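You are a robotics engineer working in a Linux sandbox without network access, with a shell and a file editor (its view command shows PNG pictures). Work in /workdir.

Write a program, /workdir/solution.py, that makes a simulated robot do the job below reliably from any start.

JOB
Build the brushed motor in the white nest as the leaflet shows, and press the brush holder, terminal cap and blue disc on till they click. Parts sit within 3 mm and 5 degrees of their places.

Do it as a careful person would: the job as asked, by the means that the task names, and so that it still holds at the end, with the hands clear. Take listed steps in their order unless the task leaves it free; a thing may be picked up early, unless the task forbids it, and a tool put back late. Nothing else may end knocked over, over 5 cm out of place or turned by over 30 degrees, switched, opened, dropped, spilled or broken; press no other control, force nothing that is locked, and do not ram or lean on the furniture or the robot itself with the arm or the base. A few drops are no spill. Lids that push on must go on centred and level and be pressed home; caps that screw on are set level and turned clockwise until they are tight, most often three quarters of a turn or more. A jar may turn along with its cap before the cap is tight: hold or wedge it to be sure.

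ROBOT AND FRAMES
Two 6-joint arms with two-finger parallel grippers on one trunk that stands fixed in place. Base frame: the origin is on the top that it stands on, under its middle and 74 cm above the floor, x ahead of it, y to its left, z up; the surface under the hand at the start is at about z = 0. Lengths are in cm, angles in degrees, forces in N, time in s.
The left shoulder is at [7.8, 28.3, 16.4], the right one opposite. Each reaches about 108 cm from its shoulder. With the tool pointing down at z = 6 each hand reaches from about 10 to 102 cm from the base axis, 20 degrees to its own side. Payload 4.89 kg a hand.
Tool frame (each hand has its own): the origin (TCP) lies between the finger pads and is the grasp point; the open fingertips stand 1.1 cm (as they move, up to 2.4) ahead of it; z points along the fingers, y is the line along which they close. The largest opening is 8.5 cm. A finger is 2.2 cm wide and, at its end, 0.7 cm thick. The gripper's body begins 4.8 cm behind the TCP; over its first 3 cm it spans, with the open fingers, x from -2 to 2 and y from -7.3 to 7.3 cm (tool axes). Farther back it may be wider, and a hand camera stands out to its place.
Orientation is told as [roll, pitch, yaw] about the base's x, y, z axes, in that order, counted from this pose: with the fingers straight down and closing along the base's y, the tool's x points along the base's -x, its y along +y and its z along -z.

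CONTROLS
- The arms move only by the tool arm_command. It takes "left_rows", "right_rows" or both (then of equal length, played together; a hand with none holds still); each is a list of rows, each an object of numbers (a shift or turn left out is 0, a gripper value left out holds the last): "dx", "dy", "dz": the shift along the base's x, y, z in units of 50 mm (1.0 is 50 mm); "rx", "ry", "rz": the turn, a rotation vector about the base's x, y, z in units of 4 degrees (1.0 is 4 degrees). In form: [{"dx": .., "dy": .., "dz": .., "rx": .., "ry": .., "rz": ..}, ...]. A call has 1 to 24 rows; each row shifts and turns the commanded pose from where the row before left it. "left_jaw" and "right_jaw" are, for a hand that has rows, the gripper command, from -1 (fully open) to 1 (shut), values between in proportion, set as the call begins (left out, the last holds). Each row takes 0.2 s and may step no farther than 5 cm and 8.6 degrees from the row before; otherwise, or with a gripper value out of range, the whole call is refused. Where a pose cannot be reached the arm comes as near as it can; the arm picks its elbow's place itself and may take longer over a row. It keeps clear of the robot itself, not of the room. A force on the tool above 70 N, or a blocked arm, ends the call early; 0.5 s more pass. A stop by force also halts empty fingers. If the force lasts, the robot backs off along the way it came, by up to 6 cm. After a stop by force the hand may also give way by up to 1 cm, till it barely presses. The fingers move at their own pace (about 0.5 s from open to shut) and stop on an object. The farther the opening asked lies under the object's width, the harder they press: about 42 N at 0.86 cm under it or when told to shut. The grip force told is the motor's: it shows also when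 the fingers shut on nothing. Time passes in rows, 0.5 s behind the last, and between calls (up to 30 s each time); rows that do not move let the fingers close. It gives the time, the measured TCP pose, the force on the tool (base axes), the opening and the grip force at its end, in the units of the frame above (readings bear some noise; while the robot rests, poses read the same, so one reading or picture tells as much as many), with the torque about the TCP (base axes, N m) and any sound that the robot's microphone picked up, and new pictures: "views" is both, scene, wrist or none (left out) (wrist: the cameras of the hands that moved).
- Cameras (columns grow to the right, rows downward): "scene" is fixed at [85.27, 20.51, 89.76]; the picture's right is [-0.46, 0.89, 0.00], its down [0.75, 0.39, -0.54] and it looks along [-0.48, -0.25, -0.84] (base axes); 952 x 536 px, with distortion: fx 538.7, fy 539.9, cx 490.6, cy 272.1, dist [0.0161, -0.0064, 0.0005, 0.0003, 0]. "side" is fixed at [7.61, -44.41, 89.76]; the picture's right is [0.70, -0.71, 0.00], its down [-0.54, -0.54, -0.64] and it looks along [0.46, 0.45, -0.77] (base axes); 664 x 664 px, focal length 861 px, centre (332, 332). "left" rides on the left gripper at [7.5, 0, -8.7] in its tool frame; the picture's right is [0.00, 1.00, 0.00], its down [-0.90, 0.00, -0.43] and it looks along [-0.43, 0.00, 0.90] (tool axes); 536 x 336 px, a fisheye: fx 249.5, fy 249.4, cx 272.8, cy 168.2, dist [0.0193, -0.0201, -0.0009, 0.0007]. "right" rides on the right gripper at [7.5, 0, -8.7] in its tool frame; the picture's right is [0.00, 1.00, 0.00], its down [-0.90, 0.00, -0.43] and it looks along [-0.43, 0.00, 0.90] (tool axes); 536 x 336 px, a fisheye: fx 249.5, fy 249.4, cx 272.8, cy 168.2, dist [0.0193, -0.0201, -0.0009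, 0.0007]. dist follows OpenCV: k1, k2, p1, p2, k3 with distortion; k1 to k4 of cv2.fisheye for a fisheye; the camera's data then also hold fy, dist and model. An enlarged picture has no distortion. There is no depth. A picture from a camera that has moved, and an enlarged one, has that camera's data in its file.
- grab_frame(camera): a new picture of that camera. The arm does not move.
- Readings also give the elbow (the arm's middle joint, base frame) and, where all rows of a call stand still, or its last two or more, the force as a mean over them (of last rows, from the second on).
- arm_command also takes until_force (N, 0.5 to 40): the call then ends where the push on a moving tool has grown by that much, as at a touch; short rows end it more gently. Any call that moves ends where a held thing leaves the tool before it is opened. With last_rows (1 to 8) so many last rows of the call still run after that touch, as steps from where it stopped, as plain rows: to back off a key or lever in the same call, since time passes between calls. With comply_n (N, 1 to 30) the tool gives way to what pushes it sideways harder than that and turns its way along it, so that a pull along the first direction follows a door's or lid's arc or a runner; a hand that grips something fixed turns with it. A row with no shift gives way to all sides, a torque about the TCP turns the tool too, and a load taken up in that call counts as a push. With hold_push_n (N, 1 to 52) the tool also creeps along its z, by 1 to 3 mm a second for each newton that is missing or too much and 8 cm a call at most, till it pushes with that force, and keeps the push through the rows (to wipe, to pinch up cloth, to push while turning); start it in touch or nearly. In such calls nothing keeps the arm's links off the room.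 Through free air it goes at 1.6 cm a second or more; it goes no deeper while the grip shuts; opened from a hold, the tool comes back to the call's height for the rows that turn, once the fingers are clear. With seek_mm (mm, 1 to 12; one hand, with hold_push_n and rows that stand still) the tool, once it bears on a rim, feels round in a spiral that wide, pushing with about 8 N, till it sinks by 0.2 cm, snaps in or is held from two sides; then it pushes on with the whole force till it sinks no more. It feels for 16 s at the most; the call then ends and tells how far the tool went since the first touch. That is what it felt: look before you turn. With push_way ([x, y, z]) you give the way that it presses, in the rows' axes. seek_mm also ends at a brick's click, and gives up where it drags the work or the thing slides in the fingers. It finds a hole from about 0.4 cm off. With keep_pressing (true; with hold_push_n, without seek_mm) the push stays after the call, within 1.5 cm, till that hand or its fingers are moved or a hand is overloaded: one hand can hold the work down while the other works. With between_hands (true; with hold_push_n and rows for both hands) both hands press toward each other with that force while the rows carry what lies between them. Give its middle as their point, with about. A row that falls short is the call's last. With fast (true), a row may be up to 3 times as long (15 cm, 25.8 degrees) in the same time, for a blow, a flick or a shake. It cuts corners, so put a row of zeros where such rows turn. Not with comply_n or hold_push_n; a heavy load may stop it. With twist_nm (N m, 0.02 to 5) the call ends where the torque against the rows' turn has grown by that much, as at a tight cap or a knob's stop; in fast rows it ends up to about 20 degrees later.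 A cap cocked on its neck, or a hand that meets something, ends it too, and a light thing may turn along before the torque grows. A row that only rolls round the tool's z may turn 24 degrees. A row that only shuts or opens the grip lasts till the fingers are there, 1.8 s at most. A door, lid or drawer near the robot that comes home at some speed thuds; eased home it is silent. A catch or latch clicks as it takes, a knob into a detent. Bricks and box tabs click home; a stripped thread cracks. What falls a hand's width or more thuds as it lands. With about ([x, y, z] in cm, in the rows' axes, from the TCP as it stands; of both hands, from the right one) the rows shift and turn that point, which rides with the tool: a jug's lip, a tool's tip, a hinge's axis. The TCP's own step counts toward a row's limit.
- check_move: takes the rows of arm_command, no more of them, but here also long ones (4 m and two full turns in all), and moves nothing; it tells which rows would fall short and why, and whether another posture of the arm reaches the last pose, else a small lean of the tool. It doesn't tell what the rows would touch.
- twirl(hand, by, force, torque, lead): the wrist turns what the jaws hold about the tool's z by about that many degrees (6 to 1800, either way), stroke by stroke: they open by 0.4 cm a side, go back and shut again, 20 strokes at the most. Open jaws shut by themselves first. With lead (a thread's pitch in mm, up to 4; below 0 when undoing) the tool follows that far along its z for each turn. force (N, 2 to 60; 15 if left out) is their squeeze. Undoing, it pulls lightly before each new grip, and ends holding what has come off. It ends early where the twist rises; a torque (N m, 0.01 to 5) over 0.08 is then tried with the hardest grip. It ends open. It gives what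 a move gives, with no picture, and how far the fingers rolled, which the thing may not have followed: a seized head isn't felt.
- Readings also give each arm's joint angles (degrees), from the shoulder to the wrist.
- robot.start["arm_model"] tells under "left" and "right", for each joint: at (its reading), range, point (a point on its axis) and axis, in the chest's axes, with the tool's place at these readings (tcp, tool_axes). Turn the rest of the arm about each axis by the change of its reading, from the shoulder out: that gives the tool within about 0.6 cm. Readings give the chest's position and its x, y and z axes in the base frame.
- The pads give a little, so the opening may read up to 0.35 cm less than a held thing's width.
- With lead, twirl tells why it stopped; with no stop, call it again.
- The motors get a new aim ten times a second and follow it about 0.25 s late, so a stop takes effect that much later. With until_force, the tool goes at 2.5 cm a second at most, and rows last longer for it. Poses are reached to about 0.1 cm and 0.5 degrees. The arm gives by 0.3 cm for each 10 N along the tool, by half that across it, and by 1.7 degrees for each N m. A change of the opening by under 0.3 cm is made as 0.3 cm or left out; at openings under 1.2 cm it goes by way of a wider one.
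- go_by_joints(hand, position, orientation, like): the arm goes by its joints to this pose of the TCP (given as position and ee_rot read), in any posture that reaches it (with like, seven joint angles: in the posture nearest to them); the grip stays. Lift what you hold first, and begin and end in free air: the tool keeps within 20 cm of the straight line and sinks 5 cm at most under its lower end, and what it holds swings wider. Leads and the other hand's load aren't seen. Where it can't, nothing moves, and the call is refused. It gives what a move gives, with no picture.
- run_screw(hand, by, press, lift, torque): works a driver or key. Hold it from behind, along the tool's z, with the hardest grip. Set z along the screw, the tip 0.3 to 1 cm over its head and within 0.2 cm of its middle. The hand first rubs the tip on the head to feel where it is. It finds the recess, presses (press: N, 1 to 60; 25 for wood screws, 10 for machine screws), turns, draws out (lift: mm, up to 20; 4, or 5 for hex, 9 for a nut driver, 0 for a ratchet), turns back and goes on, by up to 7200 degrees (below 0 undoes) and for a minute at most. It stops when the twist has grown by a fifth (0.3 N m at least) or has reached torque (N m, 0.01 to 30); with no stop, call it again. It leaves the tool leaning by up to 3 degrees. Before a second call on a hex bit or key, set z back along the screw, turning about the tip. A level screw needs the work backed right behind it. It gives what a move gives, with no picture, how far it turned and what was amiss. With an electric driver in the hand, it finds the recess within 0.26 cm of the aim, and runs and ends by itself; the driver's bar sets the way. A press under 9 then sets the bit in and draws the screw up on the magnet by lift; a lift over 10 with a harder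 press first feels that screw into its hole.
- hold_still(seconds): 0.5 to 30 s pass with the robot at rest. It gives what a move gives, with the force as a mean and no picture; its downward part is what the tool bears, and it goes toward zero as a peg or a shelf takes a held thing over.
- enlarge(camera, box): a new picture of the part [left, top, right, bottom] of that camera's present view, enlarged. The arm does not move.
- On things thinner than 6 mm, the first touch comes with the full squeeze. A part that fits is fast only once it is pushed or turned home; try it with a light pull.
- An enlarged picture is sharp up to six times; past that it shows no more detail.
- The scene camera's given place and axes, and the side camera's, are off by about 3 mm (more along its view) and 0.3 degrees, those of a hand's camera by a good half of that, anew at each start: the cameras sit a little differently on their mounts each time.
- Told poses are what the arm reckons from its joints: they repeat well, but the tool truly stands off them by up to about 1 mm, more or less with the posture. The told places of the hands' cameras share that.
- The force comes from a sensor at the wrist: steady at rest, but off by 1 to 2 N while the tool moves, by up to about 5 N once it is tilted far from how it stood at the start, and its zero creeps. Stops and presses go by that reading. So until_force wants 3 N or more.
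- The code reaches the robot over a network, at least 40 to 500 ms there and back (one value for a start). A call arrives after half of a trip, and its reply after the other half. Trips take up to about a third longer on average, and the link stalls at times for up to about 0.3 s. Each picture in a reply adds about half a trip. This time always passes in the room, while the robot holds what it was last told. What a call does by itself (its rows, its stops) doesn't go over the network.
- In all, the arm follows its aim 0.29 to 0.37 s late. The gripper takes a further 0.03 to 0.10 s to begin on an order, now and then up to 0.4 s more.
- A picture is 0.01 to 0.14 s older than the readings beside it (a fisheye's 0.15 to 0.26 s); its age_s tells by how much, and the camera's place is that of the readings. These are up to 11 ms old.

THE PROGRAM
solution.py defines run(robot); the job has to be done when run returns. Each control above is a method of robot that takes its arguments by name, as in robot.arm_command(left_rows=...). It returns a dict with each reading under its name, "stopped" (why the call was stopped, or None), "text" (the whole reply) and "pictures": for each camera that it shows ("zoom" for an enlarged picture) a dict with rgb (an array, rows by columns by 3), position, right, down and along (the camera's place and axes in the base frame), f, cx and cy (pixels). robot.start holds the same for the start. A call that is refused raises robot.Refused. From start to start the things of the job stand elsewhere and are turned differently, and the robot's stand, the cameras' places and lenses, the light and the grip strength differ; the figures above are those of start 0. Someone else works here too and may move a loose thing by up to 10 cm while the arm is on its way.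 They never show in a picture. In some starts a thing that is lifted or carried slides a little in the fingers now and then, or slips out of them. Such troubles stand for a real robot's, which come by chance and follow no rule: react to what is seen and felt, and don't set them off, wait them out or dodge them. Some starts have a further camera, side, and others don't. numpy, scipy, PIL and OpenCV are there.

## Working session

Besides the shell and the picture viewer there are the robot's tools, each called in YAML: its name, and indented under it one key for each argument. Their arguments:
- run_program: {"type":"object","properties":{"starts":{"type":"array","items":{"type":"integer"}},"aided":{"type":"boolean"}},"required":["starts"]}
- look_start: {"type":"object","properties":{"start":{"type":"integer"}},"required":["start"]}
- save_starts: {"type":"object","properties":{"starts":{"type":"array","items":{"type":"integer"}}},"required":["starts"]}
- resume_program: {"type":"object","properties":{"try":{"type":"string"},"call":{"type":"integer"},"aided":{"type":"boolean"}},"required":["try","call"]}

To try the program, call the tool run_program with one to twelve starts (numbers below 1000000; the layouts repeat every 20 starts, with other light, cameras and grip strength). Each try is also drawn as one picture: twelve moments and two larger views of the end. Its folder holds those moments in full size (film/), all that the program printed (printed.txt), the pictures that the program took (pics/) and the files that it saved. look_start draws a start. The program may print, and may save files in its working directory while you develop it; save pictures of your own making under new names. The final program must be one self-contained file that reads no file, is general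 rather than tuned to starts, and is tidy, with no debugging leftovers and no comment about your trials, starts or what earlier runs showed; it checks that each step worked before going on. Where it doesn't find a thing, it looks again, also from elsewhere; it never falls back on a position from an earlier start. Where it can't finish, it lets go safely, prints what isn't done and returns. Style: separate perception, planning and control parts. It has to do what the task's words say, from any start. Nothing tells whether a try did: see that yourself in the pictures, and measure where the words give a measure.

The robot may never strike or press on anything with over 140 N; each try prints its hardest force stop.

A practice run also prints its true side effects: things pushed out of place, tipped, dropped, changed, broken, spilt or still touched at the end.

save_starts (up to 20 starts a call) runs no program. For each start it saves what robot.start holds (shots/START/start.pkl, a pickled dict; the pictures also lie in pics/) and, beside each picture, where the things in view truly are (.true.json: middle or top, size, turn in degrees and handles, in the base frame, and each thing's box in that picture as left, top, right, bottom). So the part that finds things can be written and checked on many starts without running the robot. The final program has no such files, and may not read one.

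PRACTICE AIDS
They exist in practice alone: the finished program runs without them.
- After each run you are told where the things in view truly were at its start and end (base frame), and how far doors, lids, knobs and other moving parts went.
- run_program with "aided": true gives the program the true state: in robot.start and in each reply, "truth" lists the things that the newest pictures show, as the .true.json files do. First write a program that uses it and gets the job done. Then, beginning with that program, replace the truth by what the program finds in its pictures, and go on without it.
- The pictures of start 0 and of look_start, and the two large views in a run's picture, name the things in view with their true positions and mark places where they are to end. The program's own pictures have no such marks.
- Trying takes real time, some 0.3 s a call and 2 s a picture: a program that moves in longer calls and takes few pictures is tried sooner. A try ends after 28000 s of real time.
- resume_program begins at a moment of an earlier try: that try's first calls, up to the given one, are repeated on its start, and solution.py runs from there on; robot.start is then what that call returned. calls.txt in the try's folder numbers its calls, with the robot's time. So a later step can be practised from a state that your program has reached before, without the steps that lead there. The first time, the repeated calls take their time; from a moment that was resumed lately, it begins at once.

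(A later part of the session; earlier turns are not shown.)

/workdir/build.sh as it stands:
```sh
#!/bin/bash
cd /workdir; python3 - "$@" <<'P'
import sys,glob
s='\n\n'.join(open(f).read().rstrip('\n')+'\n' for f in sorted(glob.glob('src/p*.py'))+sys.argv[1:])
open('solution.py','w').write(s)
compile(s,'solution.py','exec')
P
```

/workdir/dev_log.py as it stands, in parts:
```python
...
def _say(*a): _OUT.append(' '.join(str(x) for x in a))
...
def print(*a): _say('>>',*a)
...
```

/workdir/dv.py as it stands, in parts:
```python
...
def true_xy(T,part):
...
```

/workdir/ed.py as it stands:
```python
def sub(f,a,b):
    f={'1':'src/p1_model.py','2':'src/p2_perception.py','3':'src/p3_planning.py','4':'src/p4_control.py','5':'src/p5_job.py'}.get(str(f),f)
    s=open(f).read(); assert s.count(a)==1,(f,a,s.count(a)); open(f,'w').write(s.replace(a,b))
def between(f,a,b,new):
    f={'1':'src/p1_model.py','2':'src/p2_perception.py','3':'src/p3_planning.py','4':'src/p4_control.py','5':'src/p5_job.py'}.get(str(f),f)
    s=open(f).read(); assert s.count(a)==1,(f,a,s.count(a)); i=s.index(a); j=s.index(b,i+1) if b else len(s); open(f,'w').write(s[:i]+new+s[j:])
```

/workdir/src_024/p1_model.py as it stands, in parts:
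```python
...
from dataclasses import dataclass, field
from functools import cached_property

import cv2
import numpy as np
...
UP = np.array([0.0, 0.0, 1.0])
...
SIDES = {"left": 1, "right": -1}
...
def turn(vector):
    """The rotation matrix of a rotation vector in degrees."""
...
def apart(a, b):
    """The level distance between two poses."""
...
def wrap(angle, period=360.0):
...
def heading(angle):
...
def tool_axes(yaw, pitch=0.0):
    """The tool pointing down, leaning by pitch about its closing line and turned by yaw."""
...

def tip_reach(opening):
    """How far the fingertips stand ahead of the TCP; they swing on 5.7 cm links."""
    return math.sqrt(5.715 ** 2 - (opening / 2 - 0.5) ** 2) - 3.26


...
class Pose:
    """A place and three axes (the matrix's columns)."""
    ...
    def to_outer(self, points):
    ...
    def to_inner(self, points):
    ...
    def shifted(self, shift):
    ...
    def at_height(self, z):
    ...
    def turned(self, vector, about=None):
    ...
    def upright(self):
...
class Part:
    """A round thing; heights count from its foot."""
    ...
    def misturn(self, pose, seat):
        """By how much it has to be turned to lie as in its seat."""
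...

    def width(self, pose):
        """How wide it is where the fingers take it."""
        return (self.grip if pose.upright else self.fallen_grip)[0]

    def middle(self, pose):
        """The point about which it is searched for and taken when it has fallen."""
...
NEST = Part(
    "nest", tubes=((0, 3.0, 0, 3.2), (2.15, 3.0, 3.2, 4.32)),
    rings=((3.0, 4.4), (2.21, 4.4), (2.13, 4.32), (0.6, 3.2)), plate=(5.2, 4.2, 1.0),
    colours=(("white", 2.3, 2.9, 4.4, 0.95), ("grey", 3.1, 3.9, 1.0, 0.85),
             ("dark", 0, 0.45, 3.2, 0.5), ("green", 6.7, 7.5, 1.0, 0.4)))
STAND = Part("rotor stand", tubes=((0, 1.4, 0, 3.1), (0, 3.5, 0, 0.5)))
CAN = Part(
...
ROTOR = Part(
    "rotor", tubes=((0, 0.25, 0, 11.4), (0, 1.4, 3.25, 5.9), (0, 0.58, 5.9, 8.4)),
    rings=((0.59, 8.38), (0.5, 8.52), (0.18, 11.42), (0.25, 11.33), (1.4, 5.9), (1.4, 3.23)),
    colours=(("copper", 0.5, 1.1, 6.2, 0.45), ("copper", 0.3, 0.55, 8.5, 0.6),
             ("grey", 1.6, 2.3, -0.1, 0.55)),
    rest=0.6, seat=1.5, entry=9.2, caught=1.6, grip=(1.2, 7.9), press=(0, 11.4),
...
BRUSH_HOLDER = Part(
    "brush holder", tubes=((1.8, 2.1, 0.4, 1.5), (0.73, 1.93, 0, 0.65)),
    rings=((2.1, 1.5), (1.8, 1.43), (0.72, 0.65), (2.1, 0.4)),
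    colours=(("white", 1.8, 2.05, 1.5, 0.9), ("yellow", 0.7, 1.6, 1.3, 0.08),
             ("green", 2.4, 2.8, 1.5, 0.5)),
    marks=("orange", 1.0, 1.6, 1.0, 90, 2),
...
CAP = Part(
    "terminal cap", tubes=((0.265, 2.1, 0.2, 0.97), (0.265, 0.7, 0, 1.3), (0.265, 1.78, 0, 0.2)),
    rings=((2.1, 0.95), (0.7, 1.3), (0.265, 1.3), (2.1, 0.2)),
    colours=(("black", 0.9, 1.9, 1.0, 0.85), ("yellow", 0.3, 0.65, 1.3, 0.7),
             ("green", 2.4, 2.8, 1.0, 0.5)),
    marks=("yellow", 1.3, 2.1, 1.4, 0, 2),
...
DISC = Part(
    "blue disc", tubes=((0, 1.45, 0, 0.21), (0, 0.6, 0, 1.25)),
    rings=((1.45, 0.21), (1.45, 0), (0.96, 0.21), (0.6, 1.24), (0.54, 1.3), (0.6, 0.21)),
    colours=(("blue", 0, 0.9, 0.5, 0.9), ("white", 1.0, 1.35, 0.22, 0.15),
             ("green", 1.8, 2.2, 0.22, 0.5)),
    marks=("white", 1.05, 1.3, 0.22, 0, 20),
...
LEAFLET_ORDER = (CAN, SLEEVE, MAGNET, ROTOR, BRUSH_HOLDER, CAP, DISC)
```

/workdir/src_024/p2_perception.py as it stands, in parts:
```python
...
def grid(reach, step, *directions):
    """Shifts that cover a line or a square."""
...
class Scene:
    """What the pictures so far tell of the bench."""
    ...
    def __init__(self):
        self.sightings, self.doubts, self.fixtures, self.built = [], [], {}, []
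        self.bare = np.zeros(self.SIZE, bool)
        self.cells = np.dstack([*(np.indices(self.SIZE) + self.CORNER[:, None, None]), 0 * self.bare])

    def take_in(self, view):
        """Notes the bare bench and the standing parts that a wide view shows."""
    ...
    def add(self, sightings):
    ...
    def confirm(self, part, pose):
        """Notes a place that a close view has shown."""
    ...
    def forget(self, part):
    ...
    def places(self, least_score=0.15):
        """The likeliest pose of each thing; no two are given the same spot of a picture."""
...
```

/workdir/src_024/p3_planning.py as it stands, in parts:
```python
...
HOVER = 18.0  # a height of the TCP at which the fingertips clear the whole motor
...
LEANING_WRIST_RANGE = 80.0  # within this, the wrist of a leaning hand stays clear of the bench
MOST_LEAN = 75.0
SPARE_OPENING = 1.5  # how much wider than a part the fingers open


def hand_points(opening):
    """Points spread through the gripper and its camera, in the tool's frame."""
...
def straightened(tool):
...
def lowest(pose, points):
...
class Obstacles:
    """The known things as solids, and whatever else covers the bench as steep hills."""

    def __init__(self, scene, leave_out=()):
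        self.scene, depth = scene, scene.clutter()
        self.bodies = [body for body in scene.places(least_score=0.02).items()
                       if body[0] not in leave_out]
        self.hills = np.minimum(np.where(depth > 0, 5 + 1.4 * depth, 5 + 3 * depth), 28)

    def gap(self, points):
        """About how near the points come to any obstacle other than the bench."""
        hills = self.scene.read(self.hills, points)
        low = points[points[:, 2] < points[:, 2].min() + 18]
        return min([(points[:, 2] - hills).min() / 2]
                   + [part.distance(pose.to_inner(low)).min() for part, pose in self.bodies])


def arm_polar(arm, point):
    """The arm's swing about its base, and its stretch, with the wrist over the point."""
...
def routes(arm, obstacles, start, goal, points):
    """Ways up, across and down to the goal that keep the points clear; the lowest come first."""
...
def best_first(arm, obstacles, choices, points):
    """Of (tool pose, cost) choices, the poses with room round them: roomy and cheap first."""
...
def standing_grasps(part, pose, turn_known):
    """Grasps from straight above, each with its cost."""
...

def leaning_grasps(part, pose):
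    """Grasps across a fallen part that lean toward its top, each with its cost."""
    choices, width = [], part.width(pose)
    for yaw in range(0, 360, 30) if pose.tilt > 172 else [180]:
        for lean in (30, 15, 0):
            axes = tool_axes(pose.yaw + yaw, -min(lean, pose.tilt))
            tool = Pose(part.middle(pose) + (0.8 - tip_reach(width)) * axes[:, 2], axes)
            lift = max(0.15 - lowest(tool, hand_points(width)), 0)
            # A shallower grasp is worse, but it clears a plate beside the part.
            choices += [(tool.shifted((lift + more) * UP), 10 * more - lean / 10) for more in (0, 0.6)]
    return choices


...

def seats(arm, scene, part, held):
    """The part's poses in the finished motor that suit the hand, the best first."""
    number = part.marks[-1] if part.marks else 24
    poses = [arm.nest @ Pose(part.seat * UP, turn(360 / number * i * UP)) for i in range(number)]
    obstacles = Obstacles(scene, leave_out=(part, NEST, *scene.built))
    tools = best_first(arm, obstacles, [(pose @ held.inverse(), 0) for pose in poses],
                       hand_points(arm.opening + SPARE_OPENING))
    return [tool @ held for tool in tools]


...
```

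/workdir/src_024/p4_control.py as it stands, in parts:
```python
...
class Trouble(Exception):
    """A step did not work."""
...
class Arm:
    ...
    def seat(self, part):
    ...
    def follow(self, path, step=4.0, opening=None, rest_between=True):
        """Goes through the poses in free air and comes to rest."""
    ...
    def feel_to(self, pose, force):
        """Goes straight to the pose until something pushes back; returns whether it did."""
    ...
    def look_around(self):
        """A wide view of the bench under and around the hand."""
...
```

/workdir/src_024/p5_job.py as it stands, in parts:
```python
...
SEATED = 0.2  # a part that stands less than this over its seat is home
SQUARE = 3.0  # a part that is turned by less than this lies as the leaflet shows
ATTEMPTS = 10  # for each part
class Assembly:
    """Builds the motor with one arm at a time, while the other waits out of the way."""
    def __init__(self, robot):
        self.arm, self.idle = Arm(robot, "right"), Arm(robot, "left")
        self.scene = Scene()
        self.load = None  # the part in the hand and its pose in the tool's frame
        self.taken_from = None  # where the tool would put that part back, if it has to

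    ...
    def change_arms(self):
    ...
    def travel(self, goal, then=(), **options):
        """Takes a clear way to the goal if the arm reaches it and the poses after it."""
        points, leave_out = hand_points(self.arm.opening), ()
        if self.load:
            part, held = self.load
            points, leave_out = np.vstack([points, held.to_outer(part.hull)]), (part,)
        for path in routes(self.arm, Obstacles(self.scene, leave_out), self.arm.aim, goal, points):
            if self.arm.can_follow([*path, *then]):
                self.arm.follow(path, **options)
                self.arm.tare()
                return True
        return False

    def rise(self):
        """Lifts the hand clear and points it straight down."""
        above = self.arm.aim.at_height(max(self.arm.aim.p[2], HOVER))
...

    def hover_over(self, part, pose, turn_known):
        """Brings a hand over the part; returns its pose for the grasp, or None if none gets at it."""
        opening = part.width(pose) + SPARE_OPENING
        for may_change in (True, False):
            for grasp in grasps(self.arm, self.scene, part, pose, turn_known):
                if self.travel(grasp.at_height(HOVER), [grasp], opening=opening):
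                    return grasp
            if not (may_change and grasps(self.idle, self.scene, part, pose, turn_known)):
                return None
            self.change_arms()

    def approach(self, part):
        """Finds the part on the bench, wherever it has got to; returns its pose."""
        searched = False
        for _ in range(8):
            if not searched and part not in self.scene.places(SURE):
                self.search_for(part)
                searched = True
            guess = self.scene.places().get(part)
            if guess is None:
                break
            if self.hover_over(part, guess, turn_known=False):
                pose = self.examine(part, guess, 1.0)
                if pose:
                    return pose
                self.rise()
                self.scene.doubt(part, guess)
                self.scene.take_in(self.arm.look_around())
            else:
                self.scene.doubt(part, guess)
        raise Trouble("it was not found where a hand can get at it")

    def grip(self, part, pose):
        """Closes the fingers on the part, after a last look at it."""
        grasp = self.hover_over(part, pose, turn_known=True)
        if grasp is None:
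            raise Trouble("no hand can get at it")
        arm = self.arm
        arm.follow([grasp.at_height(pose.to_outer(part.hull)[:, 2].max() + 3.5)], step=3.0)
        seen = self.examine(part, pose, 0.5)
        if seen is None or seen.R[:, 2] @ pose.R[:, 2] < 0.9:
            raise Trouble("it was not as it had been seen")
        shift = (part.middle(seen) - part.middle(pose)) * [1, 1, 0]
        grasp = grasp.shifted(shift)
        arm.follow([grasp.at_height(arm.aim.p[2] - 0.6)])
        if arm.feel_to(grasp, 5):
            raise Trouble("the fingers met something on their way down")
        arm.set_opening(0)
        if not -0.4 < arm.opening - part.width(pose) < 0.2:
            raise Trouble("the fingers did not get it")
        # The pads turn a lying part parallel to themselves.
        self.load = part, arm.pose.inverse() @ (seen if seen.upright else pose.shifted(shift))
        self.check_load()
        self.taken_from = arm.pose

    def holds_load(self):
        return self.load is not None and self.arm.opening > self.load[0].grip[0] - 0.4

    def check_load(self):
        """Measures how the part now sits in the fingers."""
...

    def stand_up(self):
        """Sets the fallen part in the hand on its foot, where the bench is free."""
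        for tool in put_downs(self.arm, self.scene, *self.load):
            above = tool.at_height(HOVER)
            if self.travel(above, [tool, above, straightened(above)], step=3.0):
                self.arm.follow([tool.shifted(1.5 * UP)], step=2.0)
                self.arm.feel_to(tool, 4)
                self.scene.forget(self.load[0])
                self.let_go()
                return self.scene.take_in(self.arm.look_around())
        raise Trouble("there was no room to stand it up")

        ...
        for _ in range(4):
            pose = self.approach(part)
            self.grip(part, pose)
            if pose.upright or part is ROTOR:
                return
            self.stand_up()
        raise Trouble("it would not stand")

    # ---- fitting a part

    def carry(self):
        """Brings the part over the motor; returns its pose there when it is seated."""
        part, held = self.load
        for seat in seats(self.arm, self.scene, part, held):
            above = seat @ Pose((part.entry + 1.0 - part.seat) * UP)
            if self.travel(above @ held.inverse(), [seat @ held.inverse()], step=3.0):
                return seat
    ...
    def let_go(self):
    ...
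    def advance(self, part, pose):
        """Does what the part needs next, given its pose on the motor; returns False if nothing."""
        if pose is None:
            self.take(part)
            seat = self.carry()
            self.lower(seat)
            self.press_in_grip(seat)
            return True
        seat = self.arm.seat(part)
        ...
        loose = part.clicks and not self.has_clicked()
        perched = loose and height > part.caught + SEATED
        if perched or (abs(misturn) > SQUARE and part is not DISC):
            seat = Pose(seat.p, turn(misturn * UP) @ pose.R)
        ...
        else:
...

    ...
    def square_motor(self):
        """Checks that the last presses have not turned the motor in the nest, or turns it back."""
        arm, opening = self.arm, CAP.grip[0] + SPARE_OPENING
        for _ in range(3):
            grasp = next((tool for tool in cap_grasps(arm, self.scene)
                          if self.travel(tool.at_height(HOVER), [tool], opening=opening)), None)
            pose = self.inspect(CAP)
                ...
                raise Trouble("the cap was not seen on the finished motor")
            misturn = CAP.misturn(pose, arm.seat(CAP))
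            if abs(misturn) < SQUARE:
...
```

View /workdir/pics/m.png

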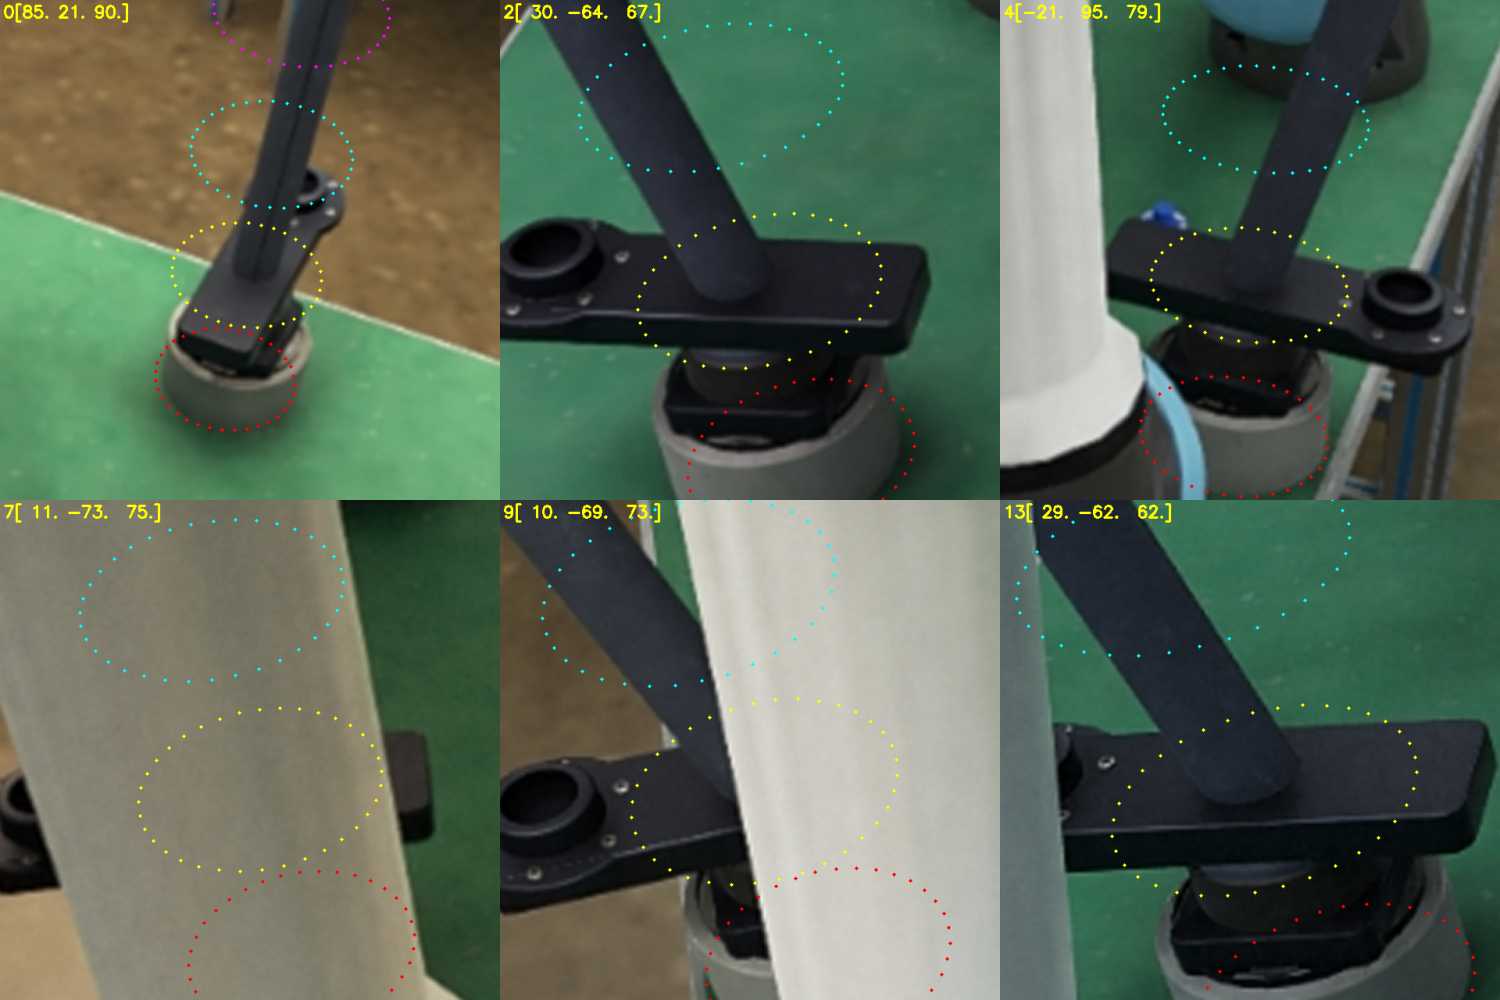

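```bash
cd /workdir && cat > e8.py <<'E'
from ed import *
# ---- model
sub(1,'''    def width(self, pose):
        """How wide it is where the fingers take it."""
        return (self.grip if pose.upright else self.fallen_grip)[0]
''','''    def width(self, pose, closing):
        """How wide it is where fingers that close along that line take it."""
        if abs(pose.R[:, 2] @ closing) > 0.8:
            return self.height
        return (self.grip if pose.upright else self.fallen_grip)[0]
''')
sub(1,'''STAND = Part(''','''MAST = Part("mast", tubes=((0, 5.0, 0, 5.0), (0, 1.5, 0, 30.0)), plate=(6.2, 2.6, 11.0))
STAND = Part(''')
sub(1,'''def tip_reach(''','''def pitch_for(direction):
    """The pitch at which a direction in the tool's frame points most nearly up: -150 to 210."""
    return wrap(math.degrees(math.atan2(direction[0], -direction[2])) - 30) + 30


def tip_reach(''')
# ---- perception
sub(2,'''        self.sightings, self.doubts, self.fixtures, self.built = [], [], {}, []
''','''        self.sightings, self.doubts, self.built = [], [], []
        self.fixtures = {MAST: Pose([0, 0, 0])}
''')
# ---- planning
sub(3,'np.where(depth > 0, 5 + 1.4 * depth, 5 + 3 * depth)','1 + depth * np.where(depth > 0, 1.4, 3)')
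sub(3,'whatever else covers the bench as steep hills','whatever else covers the bench as hills as steep as the leaflet')
between(3,'def leaning_grasps(','def seats(','''def leaning_grasps(part, pose, yaws, leans):
    """Grasps turned by the yaws from the part and leaning toward the camera, each with its cost."""
    if pose.upright:
        spot, floor = pose.p + (part.grip[1] + 0.8) * UP, pose.p[2] + 0.3
    else:
        spot, floor = part.middle(pose), 0.15
    choices = []
    for yaw, lean in product(yaws, leans):
        axes = tool_axes(pose.yaw + yaw, -lean)
        width = part.width(pose, axes[:, 1])
        tool = Pose(spot + (0.8 - tip_reach(width)) * axes[:, 2], axes)
        tool = tool.shifted(max(floor - lowest(tool, hand_points(width)), 0) * UP)
        cost = leans.index(lean)
        # A shallower grasp is worse, but it clears a plate beside the part.
        choices += [(tool, cost), (tool.shifted(0.6 * UP), cost + 6)]
    return choices


def good_grasps(part, pose, turn_known):
    """Groups of grasps in which the part can be fitted, or stood up if it has fallen."""
    if pose.upright:
        return [standing_grasps(part, pose, turn_known)]
    yaws = ALL_ROUND if pose.tilt > 172 else [180]
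    return [leaning_grasps(part, pose, yaws, [min(lean, pose.tilt) for lean in (30, 15, 0)])]


def awkward_grasps(part, pose):
    """Groups of grasps that serve to get the part out of a tight place."""
    leans = [0, 15, -15, 30, -30]
    if not 30 < pose.tilt < 160:
        return [leaning_grasps(part, pose, ALL_ROUND, leans)]
    across, by_its_ends = [0, 180], [90, 270]
    ways = [across] if part in (ROTOR, DISC) else [across, by_its_ends]
    return [leaning_grasps(part, pose, yaws, leans) for yaws in ways]


def grasps(arm, scene, part, pose, groups):
    """The grasps that have room round them, the best first, each with the opening it needs."""
    leave_out = (part, STAND) if part is ROTOR and pose.upright else (part,)
    obstacles, found = Obstacles(scene, leave_out), []
    for choices in groups:
        opening = part.width(pose, choices[0][0].R[:, 1]) + SPARE_OPENING
        tools = best_first(arm, obstacles, choices, hand_points(opening))
        found += [(tool, opening) for tool in tools]
    return found


def can_right(held):
    """Whether a lean of the hand brings the part in it near enough to upright."""
    return abs(held.R[1, 2]) < 0.5 and -35 < pitch_for(held.R[:, 2]) < 155


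def put_downs(arm, scene, part, held):
    """Tool poses for setting the part down in the open, if possible on its foot; best first."""
    lean = min(pitch_for(held.R[:, 2] if can_right(held) else arm.aim.R[2]), MOST_LEAN)
    obstacles = Obstacles(scene, leave_out=(part,))
    hand, load = hand_points(arm.opening + SPARE_OPENING), held.to_outer(part.hull)
    choices = []
    for place in arm.nest.at_height(0).p + grid(24, 4, heading(0), heading(90)):
        swing, stretch = arm_polar(arm, place)
        room = obstacles.gap(place[None])
        if stretch < LEAST_STRETCH or room < part.radius:
            continue
        for yaw in (-50, 0, 50):
            tool = Pose(place, tool_axes(swing + yaw, lean))
            height = max(0.2 - lowest(tool, hand), -lowest(tool, load))
            cost = (apart(tool, arm.nest) + apart(tool, arm.aim) / 2) / 30 - min(room, 12) / 4
            choices.append((tool.shifted(height * UP), cost))
    # The part gets room to drop flat and to be taken again.
    room = held.to_outer(np.vstack([part.hull * [k, k, 1] for k in (0.3, 1, 1.7, 2.4)]))
    return best_first(arm, obstacles, choices, np.vstack([hand, room]))


''')
sub(3,'MOST_LEAN = 75.0\n','MOST_LEAN = 75.0\nLEAST_STRETCH = 28.0  # nearer to its base, an arm gets in its own way\nALL_ROUND = range(0, 360, 30)\n')
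sub(1,'from functools import cached_property\n','from functools import cached_property\nfrom itertools import product\n')
# ---- job
between(5,'    def hover_over(','    def approach(','''    def hover_over(self, part, pose, turn_known):
        """Brings a hand over the part; returns its pose for the grasp, or None if none gets at it."""
        for groups in good_grasps(part, pose, turn_known), awkward_grasps(part, pose):
            for arm in self.arm, self.idle:
                if arm is not self.arm and grasps(arm, self.scene, part, pose, groups):
                    self.change_arms()
                for grasp, opening in grasps(arm, self.scene, part, pose, groups):
                    if self.travel(grasp.at_height(HOVER), [grasp], opening=opening):
                        return grasp
        return None

''')
sub(5,'''arm.opening - part.width(pose) < 0.2:''','''arm.opening - part.width(pose, grasp.R[:, 1]) < 0.3:''')
sub(5,'''        self.check_load()
        self.taken_from = arm.pose
''','''        self.taken_from = arm.pose
''')
sub(5,'self.arm.opening > self.load[0].grip[0] - 0.4','self.arm.opening > THINNEST_GRIP')
sub(5,'SQUARE = 3.0','THINNEST_GRIP = 0.8  # fingers that close farther than this have lost the part\nSQUARE = 2.0')
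between(5,'    def stand_up(','    # ---- fitting a part','''    def set_down(self):
        """Sets the part in the hand where the bench is free, and on its foot if that can be done."""
        for tool in put_downs(self.arm, self.scene, *self.load):
            above = tool.at_height(HOVER)
            if self.travel(above, [tool, above, straightened(above)], step=3.0):
                self.arm.follow([tool.shifted(1.5 * UP)], step=2.0)
                self.arm.feel_to(tool, 4)
                self.scene.forget(self.load[0])
                self.let_go()
                return self.scene.take_in(self.arm.look_around())
        raise Trouble("there was no room to set it down")

    def take(self, part):
        """Takes the part from the bench; if the grasp is no good for fitting, it is taken anew."""
        for _ in range(6):
            pose = self.approach(part)
            self.grip(part, pose)
            held = self.load[1]
            if can_right(held) if part is ROTOR else pose.upright and held.tilt > 175:
                return self.check_load()
            self.set_down()
        raise Trouble("it would not stand")

''')
sub(5,'''        self.scene = Scene()
''','''        self.scene = Scene()
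        self.misturns = {}  # of each part, as it was seen when it had been fitted
''')
sub(5,'(abs(misturn) > SQUARE and part is not DISC)','(abs(misturn) > SQUARE and (loose or part is BRUSH_HOLDER))')
sub(5,'''        else:
            return False
        return True
''','''        else:
            self.misturns[part] = misturn
            return False
        return True
''')
sub(5,'''        arm, opening = self.arm, CAP.grip[0] + SPARE_OPENING
''','''        arm, opening = self.arm, CAP.grip[0] + SPARE_OPENING
        # Cap and brush holder now turn as one, so they share any turn that lies between them.
        share = (self.misturns[CAP] - self.misturns[BRUSH_HOLDER]) / 2
''')
sub(5,'misturn = CAP.misturn(pose, arm.seat(CAP))','misturn = CAP.misturn(pose, arm.seat(CAP)) - share')
E
python3 e8.py && sed -n '/def advance/,/def fit/p' src/p5_job.py && cat > t15.py <<'E'
from dv import *
import time
class A:
    def __init__(s,side,nest): s.side=side; s.base=np.array([6,42*SIDES[side],0.]); s.nest=nest; s.aim=Pose(nest.p+18*UP,tool_axes(arm_polar(s,nest.p)[0])); s.opening=4.2
def layout(n):
    T={}
    for f in glob.glob(f'shots/{n}/pics/*.true.json'):
        for t in json.load(open(f))['things']: T[t['name']]=t
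    sc=Scene(); sc.bare[:]=True
    l=T['leaflet']; lp=Pose([*l['centre'][:2],0],turn(l['yaw']*UP)); q=lp.to_inner(sc.cells); sc.bare[(abs(q[...,0])<21)&(abs(q[...,1])<9.65)]=False
    for part in LEAFLET_ORDER:
        try: sc.confirm(part,Pose([*true_xy(T,part),part.rest],turn([0,0,90])))
        except IndexError: pass
    sc.fixtures[NEST]=Pose([*true_xy(T,NEST),0],turn([0,0,90])); return sc
if __name__=='__main__':
  for n in range(20):
    try: sc=layout(n)
    except Exception as e: print(n,'skip',e); continue
    out=[]
    for part in LEAFLET_ORDER:
        pose=sc.places().get(part)
        if pose and np.hypot(*pose.p[:2])<24:
            r=[]
            for side in SIDES:
                a=A(side,sc.fixtures[NEST]); G=grasps(a,sc,part,pose,good_grasps(part,pose,False)); ob=Obstacles(sc)
                r.append(f"{len(G)}/{sum(len(list(routes(a,ob,a.aim,g.at_height(HOVER),hand_points(o))))>0 for g,o in G[:3])}")
            out.append(f"{part.name[:4]}{pose.p[:2].round().astype(int)} {' '.join(r)}")
        sc.forget(part); sc.built.append(part)
    print(n,*out)
E
python3 t15.py
```

```text
    def advance(self, part, pose):
        """Does what the part needs next, given its pose on the motor; returns False if nothing."""
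        if pose is None:
            self.take(part)
            seat = self.carry()
            self.lower(seat)
            self.press_in_grip(seat)
            return True
        seat = self.arm.seat(part)
        height, misturn = pose.p[2] - seat.p[2], part.misturn(pose, seat)
        loose = part.clicks and not self.has_clicked()
        perched = loose and height > part.caught + SEATED
        if perched or (abs(misturn) > SQUARE and (loose or part is BRUSH_HOLDER)):
            seat = Pose(seat.p, turn(misturn * UP) @ pose.R)
            self.grip(part, pose)
            self.taken_from = None
            if perched:
                self.lower(seat)
            self.press_in_grip(seat)
        elif loose or height > SEATED:
            self.press_from_above(part, height)
        else:
            self.misturns[part] = misturn
            return False
        return True

    def fit(self, part):
0
1 flux[ 2 19] 22/3 22/3 magn[19  4] 22/3 22/3 brus[11 -4] 4/3 4/3
2 flux[11 15] 22/3 22/3 blue[14 -5] 15/3 16/3
3
4 blue[  9 -18] 22/3 22/3
5 magn[11  6] 18/3 16/3 term[  6 -10] 17/3 18/3 blue[ 14 -16] 22/3 22/3
6 can[18 12] 22/3 22/3 term[  1 -14] 22/3 22/3 blue[19 -7] 22/3 22/3
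7 brus[14  2] 14/3 14/3
8
9 magn[20 -2] 22/3 22/3
10 blue[12 16] 20/3 19/3
11 term[ -1 -13] 17/3 19/3 blue[ 13 -11] 22/3 22/3
12 magn[11 14] 22/3 22/3 term[16  7] 22/3 22/3
13 brus[12  4] 7/3 6/3 term[13 -5] 16/3 16/3
14 term[18  4] 19/3 20/3 blue[ 19 -11] 22/3 22/3
15 magn[ 9 -9] 22/3 22/3 blue[ 0 12] 19/3 17/3
16
17 term[ 14 -15] 22/3 22/3
18 magn[9 8] 15/3 15/3
19
```

```bash
cd /workdir && python3 - <<'E'
from ed import *
sub(3,'''    lean = min(pitch_for(held.R[:, 2] if can_right(held) else arm.aim.R[2]), MOST_LEAN)
''','''    if can_right(held):
        lean, yaws = min(pitch_for(held.R[:, 2]), MOST_LEAN), (-50, 0, 50)
    else:
        lean, yaws = pitch_for(arm.aim.R[2]), (-50, 50)
''')
sub(3,'''        for yaw in (-50, 0, 50):
            tool = Pose(place, tool_axes(swing''','''        for yaw in yaws:
            tool = Pose(place, tool_axes(swing''')
E
cat > dev_awk.py <<'E'
# experiment: the first grasp of each part (after any drop) is an awkward one; holder and cap are put on turned
_gg,_ag,_sd=good_grasps,awkward_grasps,Assembly.set_down; _AWK=set(); _R2=[]
def _on(part,pose): return part not in _AWK and pose.p[2]<3 and (part.name not in WHICH or part in _DONE)
def good_grasps(part,pose,k): return [] if _on(part,pose) else _gg(part,pose,k)
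def awkward_grasps(part,pose):
    G=_ag(part,pose)
    if not _on(part,pose): return G
    k=LEAFLET_ORDER.index(part)+_R2[0]
    if not 30<pose.tilt<160:
        want=(30,-30,15,-15)[k%4]; return [[(t,c) for t,c in G[0] if abs(wrap(pitch_for(t.R[2])-want))<2]]
    if len(G)>1 and k%2: return G[1:]
    return [[(t,c) for t,c in G[0] if abs(wrap(t.yaw-pose.yaw))<5]]
_gr=Assembly.grip
def _grip(self,part,pose):
    on=_on(part,pose); _gr(self,part,pose)
    if on: _AWK.add(part)
    _say('  grasp',part.name,f'tilt {pose.tilt:.0f} lean {pitch_for(self.arm.aim.R[2]):.0f} need {pitch_for(self.load[1].R[:,2]):.0f} right {can_right(self.load[1])}')
Assembly.grip=_grip
_sq=Assembly.square_up; _SQ=set()
def _square(self,seat):
    part=self.load[0]
    if part in (BRUSH_HOLDER,CAP) and part not in _SQ:
        _SQ.add(part); seat=seat.turned((6 if (_R2[0]+(part is CAP))%2 else -7)*UP)
    _sq(self,seat)
Assembly.square_up=_square
_b=Assembly.build
def _build(self):
    _R2.append(int(abs(self.arm.robot.start['right_position'][0]*100))); _b(self)
Assembly.build=_build
WHICH=('can','flux sleeve','magnet ring','rotor')
E
./build.sh dev_log.py
```

```text
(no output)
```

run_program:
  starts: [122,124]
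  aided: true

```text
start 122: the program ran to its end; ended at 304 s after 214 calls; force stops 0; side effects: none; picture: runs/025_start122/film.png
truly, at the start (base frame, cm): large motor can middle [20.3, 19.0, 3.0], turned 128.0 degrees; flux sleeve middle [10.7, 14.9, 1.6], turned -15.0 degrees; ferrite magnet ring middle [25.7, 31.6, 1.8], turned 60.0 degrees; large wound rotor middle [22.0, -9.0, 6.3], turned -90.0 degrees; brush holder middle [27.6, -1.9, 0.8], turned 37.0 degrees; terminal cap middle [22.6, -19.1, 0.8], turned -46.0 degrees; speed sensor disc middle [14.3, -5.1, 0.7], turned 23.0 degrees; leaflet middle [43.4, 4.2, 13.3], turned -94.0 degrees; parts bin middle [50.5, 53.0, 3.0], turned -93.0 degrees
truly, at the end (base frame, cm): large motor can middle [17.0, 5.0, 6.2], turned 114.0 degrees; flux sleeve middle [17.0, 4.9, 6.0], turned -30.0 degrees; ferrite magnet ring middle [17.0, 5.0, 6.0], turned 60.0 degrees; large wound rotor middle [17.0, 5.0, 7.2], turned -75.0 degrees; brush holder middle [17.0, 5.0, 9.6], turned 90.0 degrees; terminal cap middle [17.0, 5.0, 10.9], turned 90.0 degrees; speed sensor disc middle [17.0, 5.0, 12.6], turned 36.0 degrees; leaflet middle [43.4, 4.2, 13.3], turned -94.0 degrees
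The can needs another attempt: stopped in row 8 (right hand): the held thing left the tool; the commanded pose is now the measured one.

start 124: the program ran to its end; ended at 314 s after 249 calls; force stops 0; side effects: none; picture: runs/025_start124/film.png
truly, at the start (base frame, cm): large motor can middle [26.0, -11.2, 3.0], turned -36.0 degrees; flux sleeve middle [24.4, 6.9, 1.6], turned -175.0 degrees; ferrite magnet ring middle [25.3, 15.1, 1.8], turned 26.0 degrees; large wound rotor middle [42.0, -19.0, 6.3], turned -90.0 degrees; brush holder middle [40.0, 7.2, 0.8], turned -88.0 degrees; terminal cap middle [47.9, -9.6, 0.8], turned 118.0 degrees; speed sensor disc middle [9.4, -17.6, 0.7], turned -30.0 degrees; leaflet middle [62.5, -8.1, 13.3], turned -89.0 degrees; parts bin middle [70.5, -53.0, 3.0], turned -87.0 degrees; parts bin middle [70.5, 43.0, 3.0], turned -93.0 degrees
truly, at the end (base frame, cm): large motor can middle [37.0, -5.1, 6.2], turned -34.0 degrees; flux sleeve middle [37.0, -5.1, 6.0], turned 161.0 degrees; ferrite magnet ring middle [37.0, -5.1, 6.0], turned -2.0 degrees; large wound rotor middle [37.0, -5.1, 7.2], turned -74.0 degrees; brush holder middle [37.0, -5.1, 9.6], turned -90.0 degrees; terminal cap middle [37.0, -5.1, 10.9], turned 91.0 degrees; speed sensor disc middle [37.0, -5.1, 12.6], turned -124.0 degrees; leaflet middle [62.5, -8.1, 13.3], turned -89.0 degrees
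The can needs another attempt: stopped in row 6 (right hand): the held thing left the tool; the commanded pose is now the measured one. | The flux sleeve needs another attempt: stopped in row 5 (right hand): the held thing left the tool; the commanded pose is now the measured one.
```

```bash
cd /workdir && ./build.sh dev_log.py dev_tip.py dev_awk.py
```

```text
(no output)
```

run_program:
  starts: [3,6,9,16]
  aided: true

```text
start 3: the program ran to its end; ended at 337 s after 213 calls; force stops 0; side effects: none; picture: runs/026_start3/film.png
truly, at the start (base frame, cm): large motor can middle [25.9, 20.4, 3.0], turned 95.0 degrees; flux sleeve middle [45.4, 22.1, 1.6], turned 94.0 degrees; ferrite magnet ring middle [26.5, -5.3, 1.8], turned 80.0 degrees; large wound rotor middle [42.0, -19.0, 6.3], turned -90.0 degrees; brush holder middle [47.8, -10.1, 0.8], turned -177.0 degrees; terminal cap middle [38.2, 9.2, 0.8], turned 17.0 degrees; speed sensor disc middle [35.6, -28.1, 0.7], turned 169.0 degrees; leaflet middle [65.5, -0.1, 13.3], turned -89.0 degrees; parts bin middle [70.5, 43.0, 3.0], turned -93.0 degrees; parts bin middle [70.5, -53.0, 3.0], turned -87.0 degrees
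truly, at the end (base frame, cm): 
The can needs another attempt: dropped. | The can needs another attempt: stopped in row 6 (right hand): the held thing left the tool; the commanded pose is now the measured one. | The can needs another attempt: it was not as it had been seen. | The can needs another attempt: it was not as it had been seen. | The can needs another attempt: it was not as it had been seen. | The can needs another att

start 6: the program ran to its end; ended at 1412 s after 830 calls; force stops 0; side effects: none; picture: runs/026_start6/film.png
truly, at the start (base frame, cm): large motor can middle [18.1, 11.5, 3.0], turned -130.0 degrees; flux sleeve middle [19.1, 31.3, 1.6], turned -69.0 degrees; ferrite magnet ring middle [16.6, 21.1, 1.8], turned 170.0 degrees; large wound rotor middle [32.0, -9.0, 6.3], turned -90.0 degrees; brush holder middle [20.8, -20.6, 0.8], turned -168.0 degrees; terminal cap middle [1.3, -14.5, 0.8], turned 59.0 degrees; speed sensor disc middle [18.7, -6.8, 0.7], turned -140.0 degrees; leaflet middle [48.0, 5.6, 13.3], turned -85.0 degrees; parts bin middle [60.5, 53.0, 3.0], turned -93.0 degrees; parts bin middle [60.5, -43.0, 3.0], turned -87.0 degrees
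truly, at the end (base frame, cm): large motor can middle [27.0, 5.0, 6.2], turned -60.0 degrees; flux sleeve middle [27.0, 4.9, 6.0], turned 67.0 degrees; ferrite magnet ring middle [27.0, 4.9, 6.0], turned 129.0 degrees; large wound rotor middle [27.0, 4.9, 7.2], turned 73.0 degrees; brush holder middle [27.0, 5.0, 9.6], turned -93.0 degrees; terminal cap middle [27.0, 5.0, 10.9], turned -87.0 degrees; speed sensor disc middle [27.0, 4.9, 12.6], turned -164.0 degrees; leaflet middle [51.6, 6.1, 13.3], turned -93.0 degrees
The can needs another attempt: dropped. | The can needs another attempt: it was not as it had been seen. | The can needs another attempt: it was not as it had been seen. | The flux sleeve needs another attempt: dropped. | The magnet ring needs another attempt: dropped. | The rotor needs another attempt: dropped. | The rotor needs another attempt: it was not found where a hand can get at it.

start 9: the program ran to its end; ended at 431 s after 253 calls; force stops 0; side effects: none; picture: runs/026_start9/film.png
truly, at the start (base frame, cm): large motor can middle [27.0, 7.1, 3.0], turned 180.0 degrees; flux sleeve middle [26.1, -12.4, 1.6], turned 13.0 degrees; ferrite magnet ring middle [20.5, -2.4, 1.8], turned 0.0 degrees; large wound rotor middle [42.0, -19.0, 6.3], turned -90.0 degrees; brush holder middle [49.3, 6.8, 0.8], turned -61.0 degrees; terminal cap middle [34.4, -30.6, 0.8], turned -49.0 degrees; speed sensor disc middle [41.6, 9.1, 0.7], turned 57.0 degrees; leaflet middle [66.1, -5.6, 13.3], turned -89.0 degrees; parts bin middle [70.5, -53.0, 3.0], turned -87.0 degrees; parts bin middle [70.5, 43.0, 3.0], turned -93.0 degrees
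truly, at the end (base frame, cm): large motor can middle [29.6, 15.2, 2.1], turned -174.0 degrees; flux sleeve middle [26.1, -12.4, 1.6], turned 13.0 degrees; ferrite magnet ring middle [20.5, -2.4, 1.8], turned 0.0 degrees; large wound rotor middle [42.0, -19.0, 6.3], turned -90.0 degrees; brush holder middle [49.3, 6.8, 0.8], turned -61.0 degrees; terminal cap middle [34.4, -30.6, 0.8], turned -49.0 degrees; speed sensor disc middle [41.6, 9.1, 0.7], turned 57.0 degrees
The can needs another attempt: dropped. | The can needs another attempt: it was not as it had been seen. | The can needs another attempt: it was not as it had been seen. | The can needs another attempt: it was not as it had been seen. | The can needs another attempt: it was not as it had been seen. | The can needs another attempt: it was not as it had been seen. | The can needs another attempt: it

start 16: the program ran to its end; ended at 1269 s after 828 calls; force stops 0; side effects: none; picture: runs/026_start16/film.png
truly, at the start (base frame, cm): large motor can middle [33.3, -12.7, 3.0], turned -119.0 degrees; flux sleeve middle [42.1, 17.6, 1.6], turned -26.0 degrees; ferrite magnet ring middle [27.7, 14.9, 1.8], turned 43.0 degrees; large wound rotor middle [42.0, -9.0, 6.3], turned -90.0 degrees; brush holder middle [24.5, 5.1, 0.8], turned 115.0 degrees; terminal cap middle [44.1, -25.0, 0.8], turned 16.0 degrees; speed sensor disc middle [25.3, -14.8, 0.7], turned -25.0 degrees; leaflet middle [61.1, 9.3, 13.3], turned -89.0 degrees; parts bin middle [70.5, -43.0, 3.0], turned -87.0 degrees
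truly, at the end (base frame, cm): large motor can middle [37.0, 5.0, 6.2], turned -120.0 degrees; flux sleeve middle [37.0, 5.0, 6.0], turned 170.0 degrees; ferrite magnet ring middle [37.0, 5.0, 6.0], turned -97.0 degrees; large wound rotor middle [37.0, 5.0, 7.2], turned 161.0 degrees; brush holder middle [37.0, 5.0, 9.6], turned 93.0 degrees; terminal cap middle [37.0, 5.0, 10.9], turned 86.0 degrees; speed sensor disc middle [37.0, 5.0, 12.6], turned -13.0 degrees; leaflet middle [61.1, 9.3, 13.3], turned -89.0 degrees
The can needs another attempt: dropped. | The flux sleeve needs another attempt: dropped. | The flux sleeve needs another attempt: stopped in row 8 (right hand): the held thing left the tool; the commanded pose is now the measured one. | The magnet ring needs another attempt: dropped. | The magnet ring needs another attempt: stopped in row 10 (right hand): the held thing left the tool; the command
```

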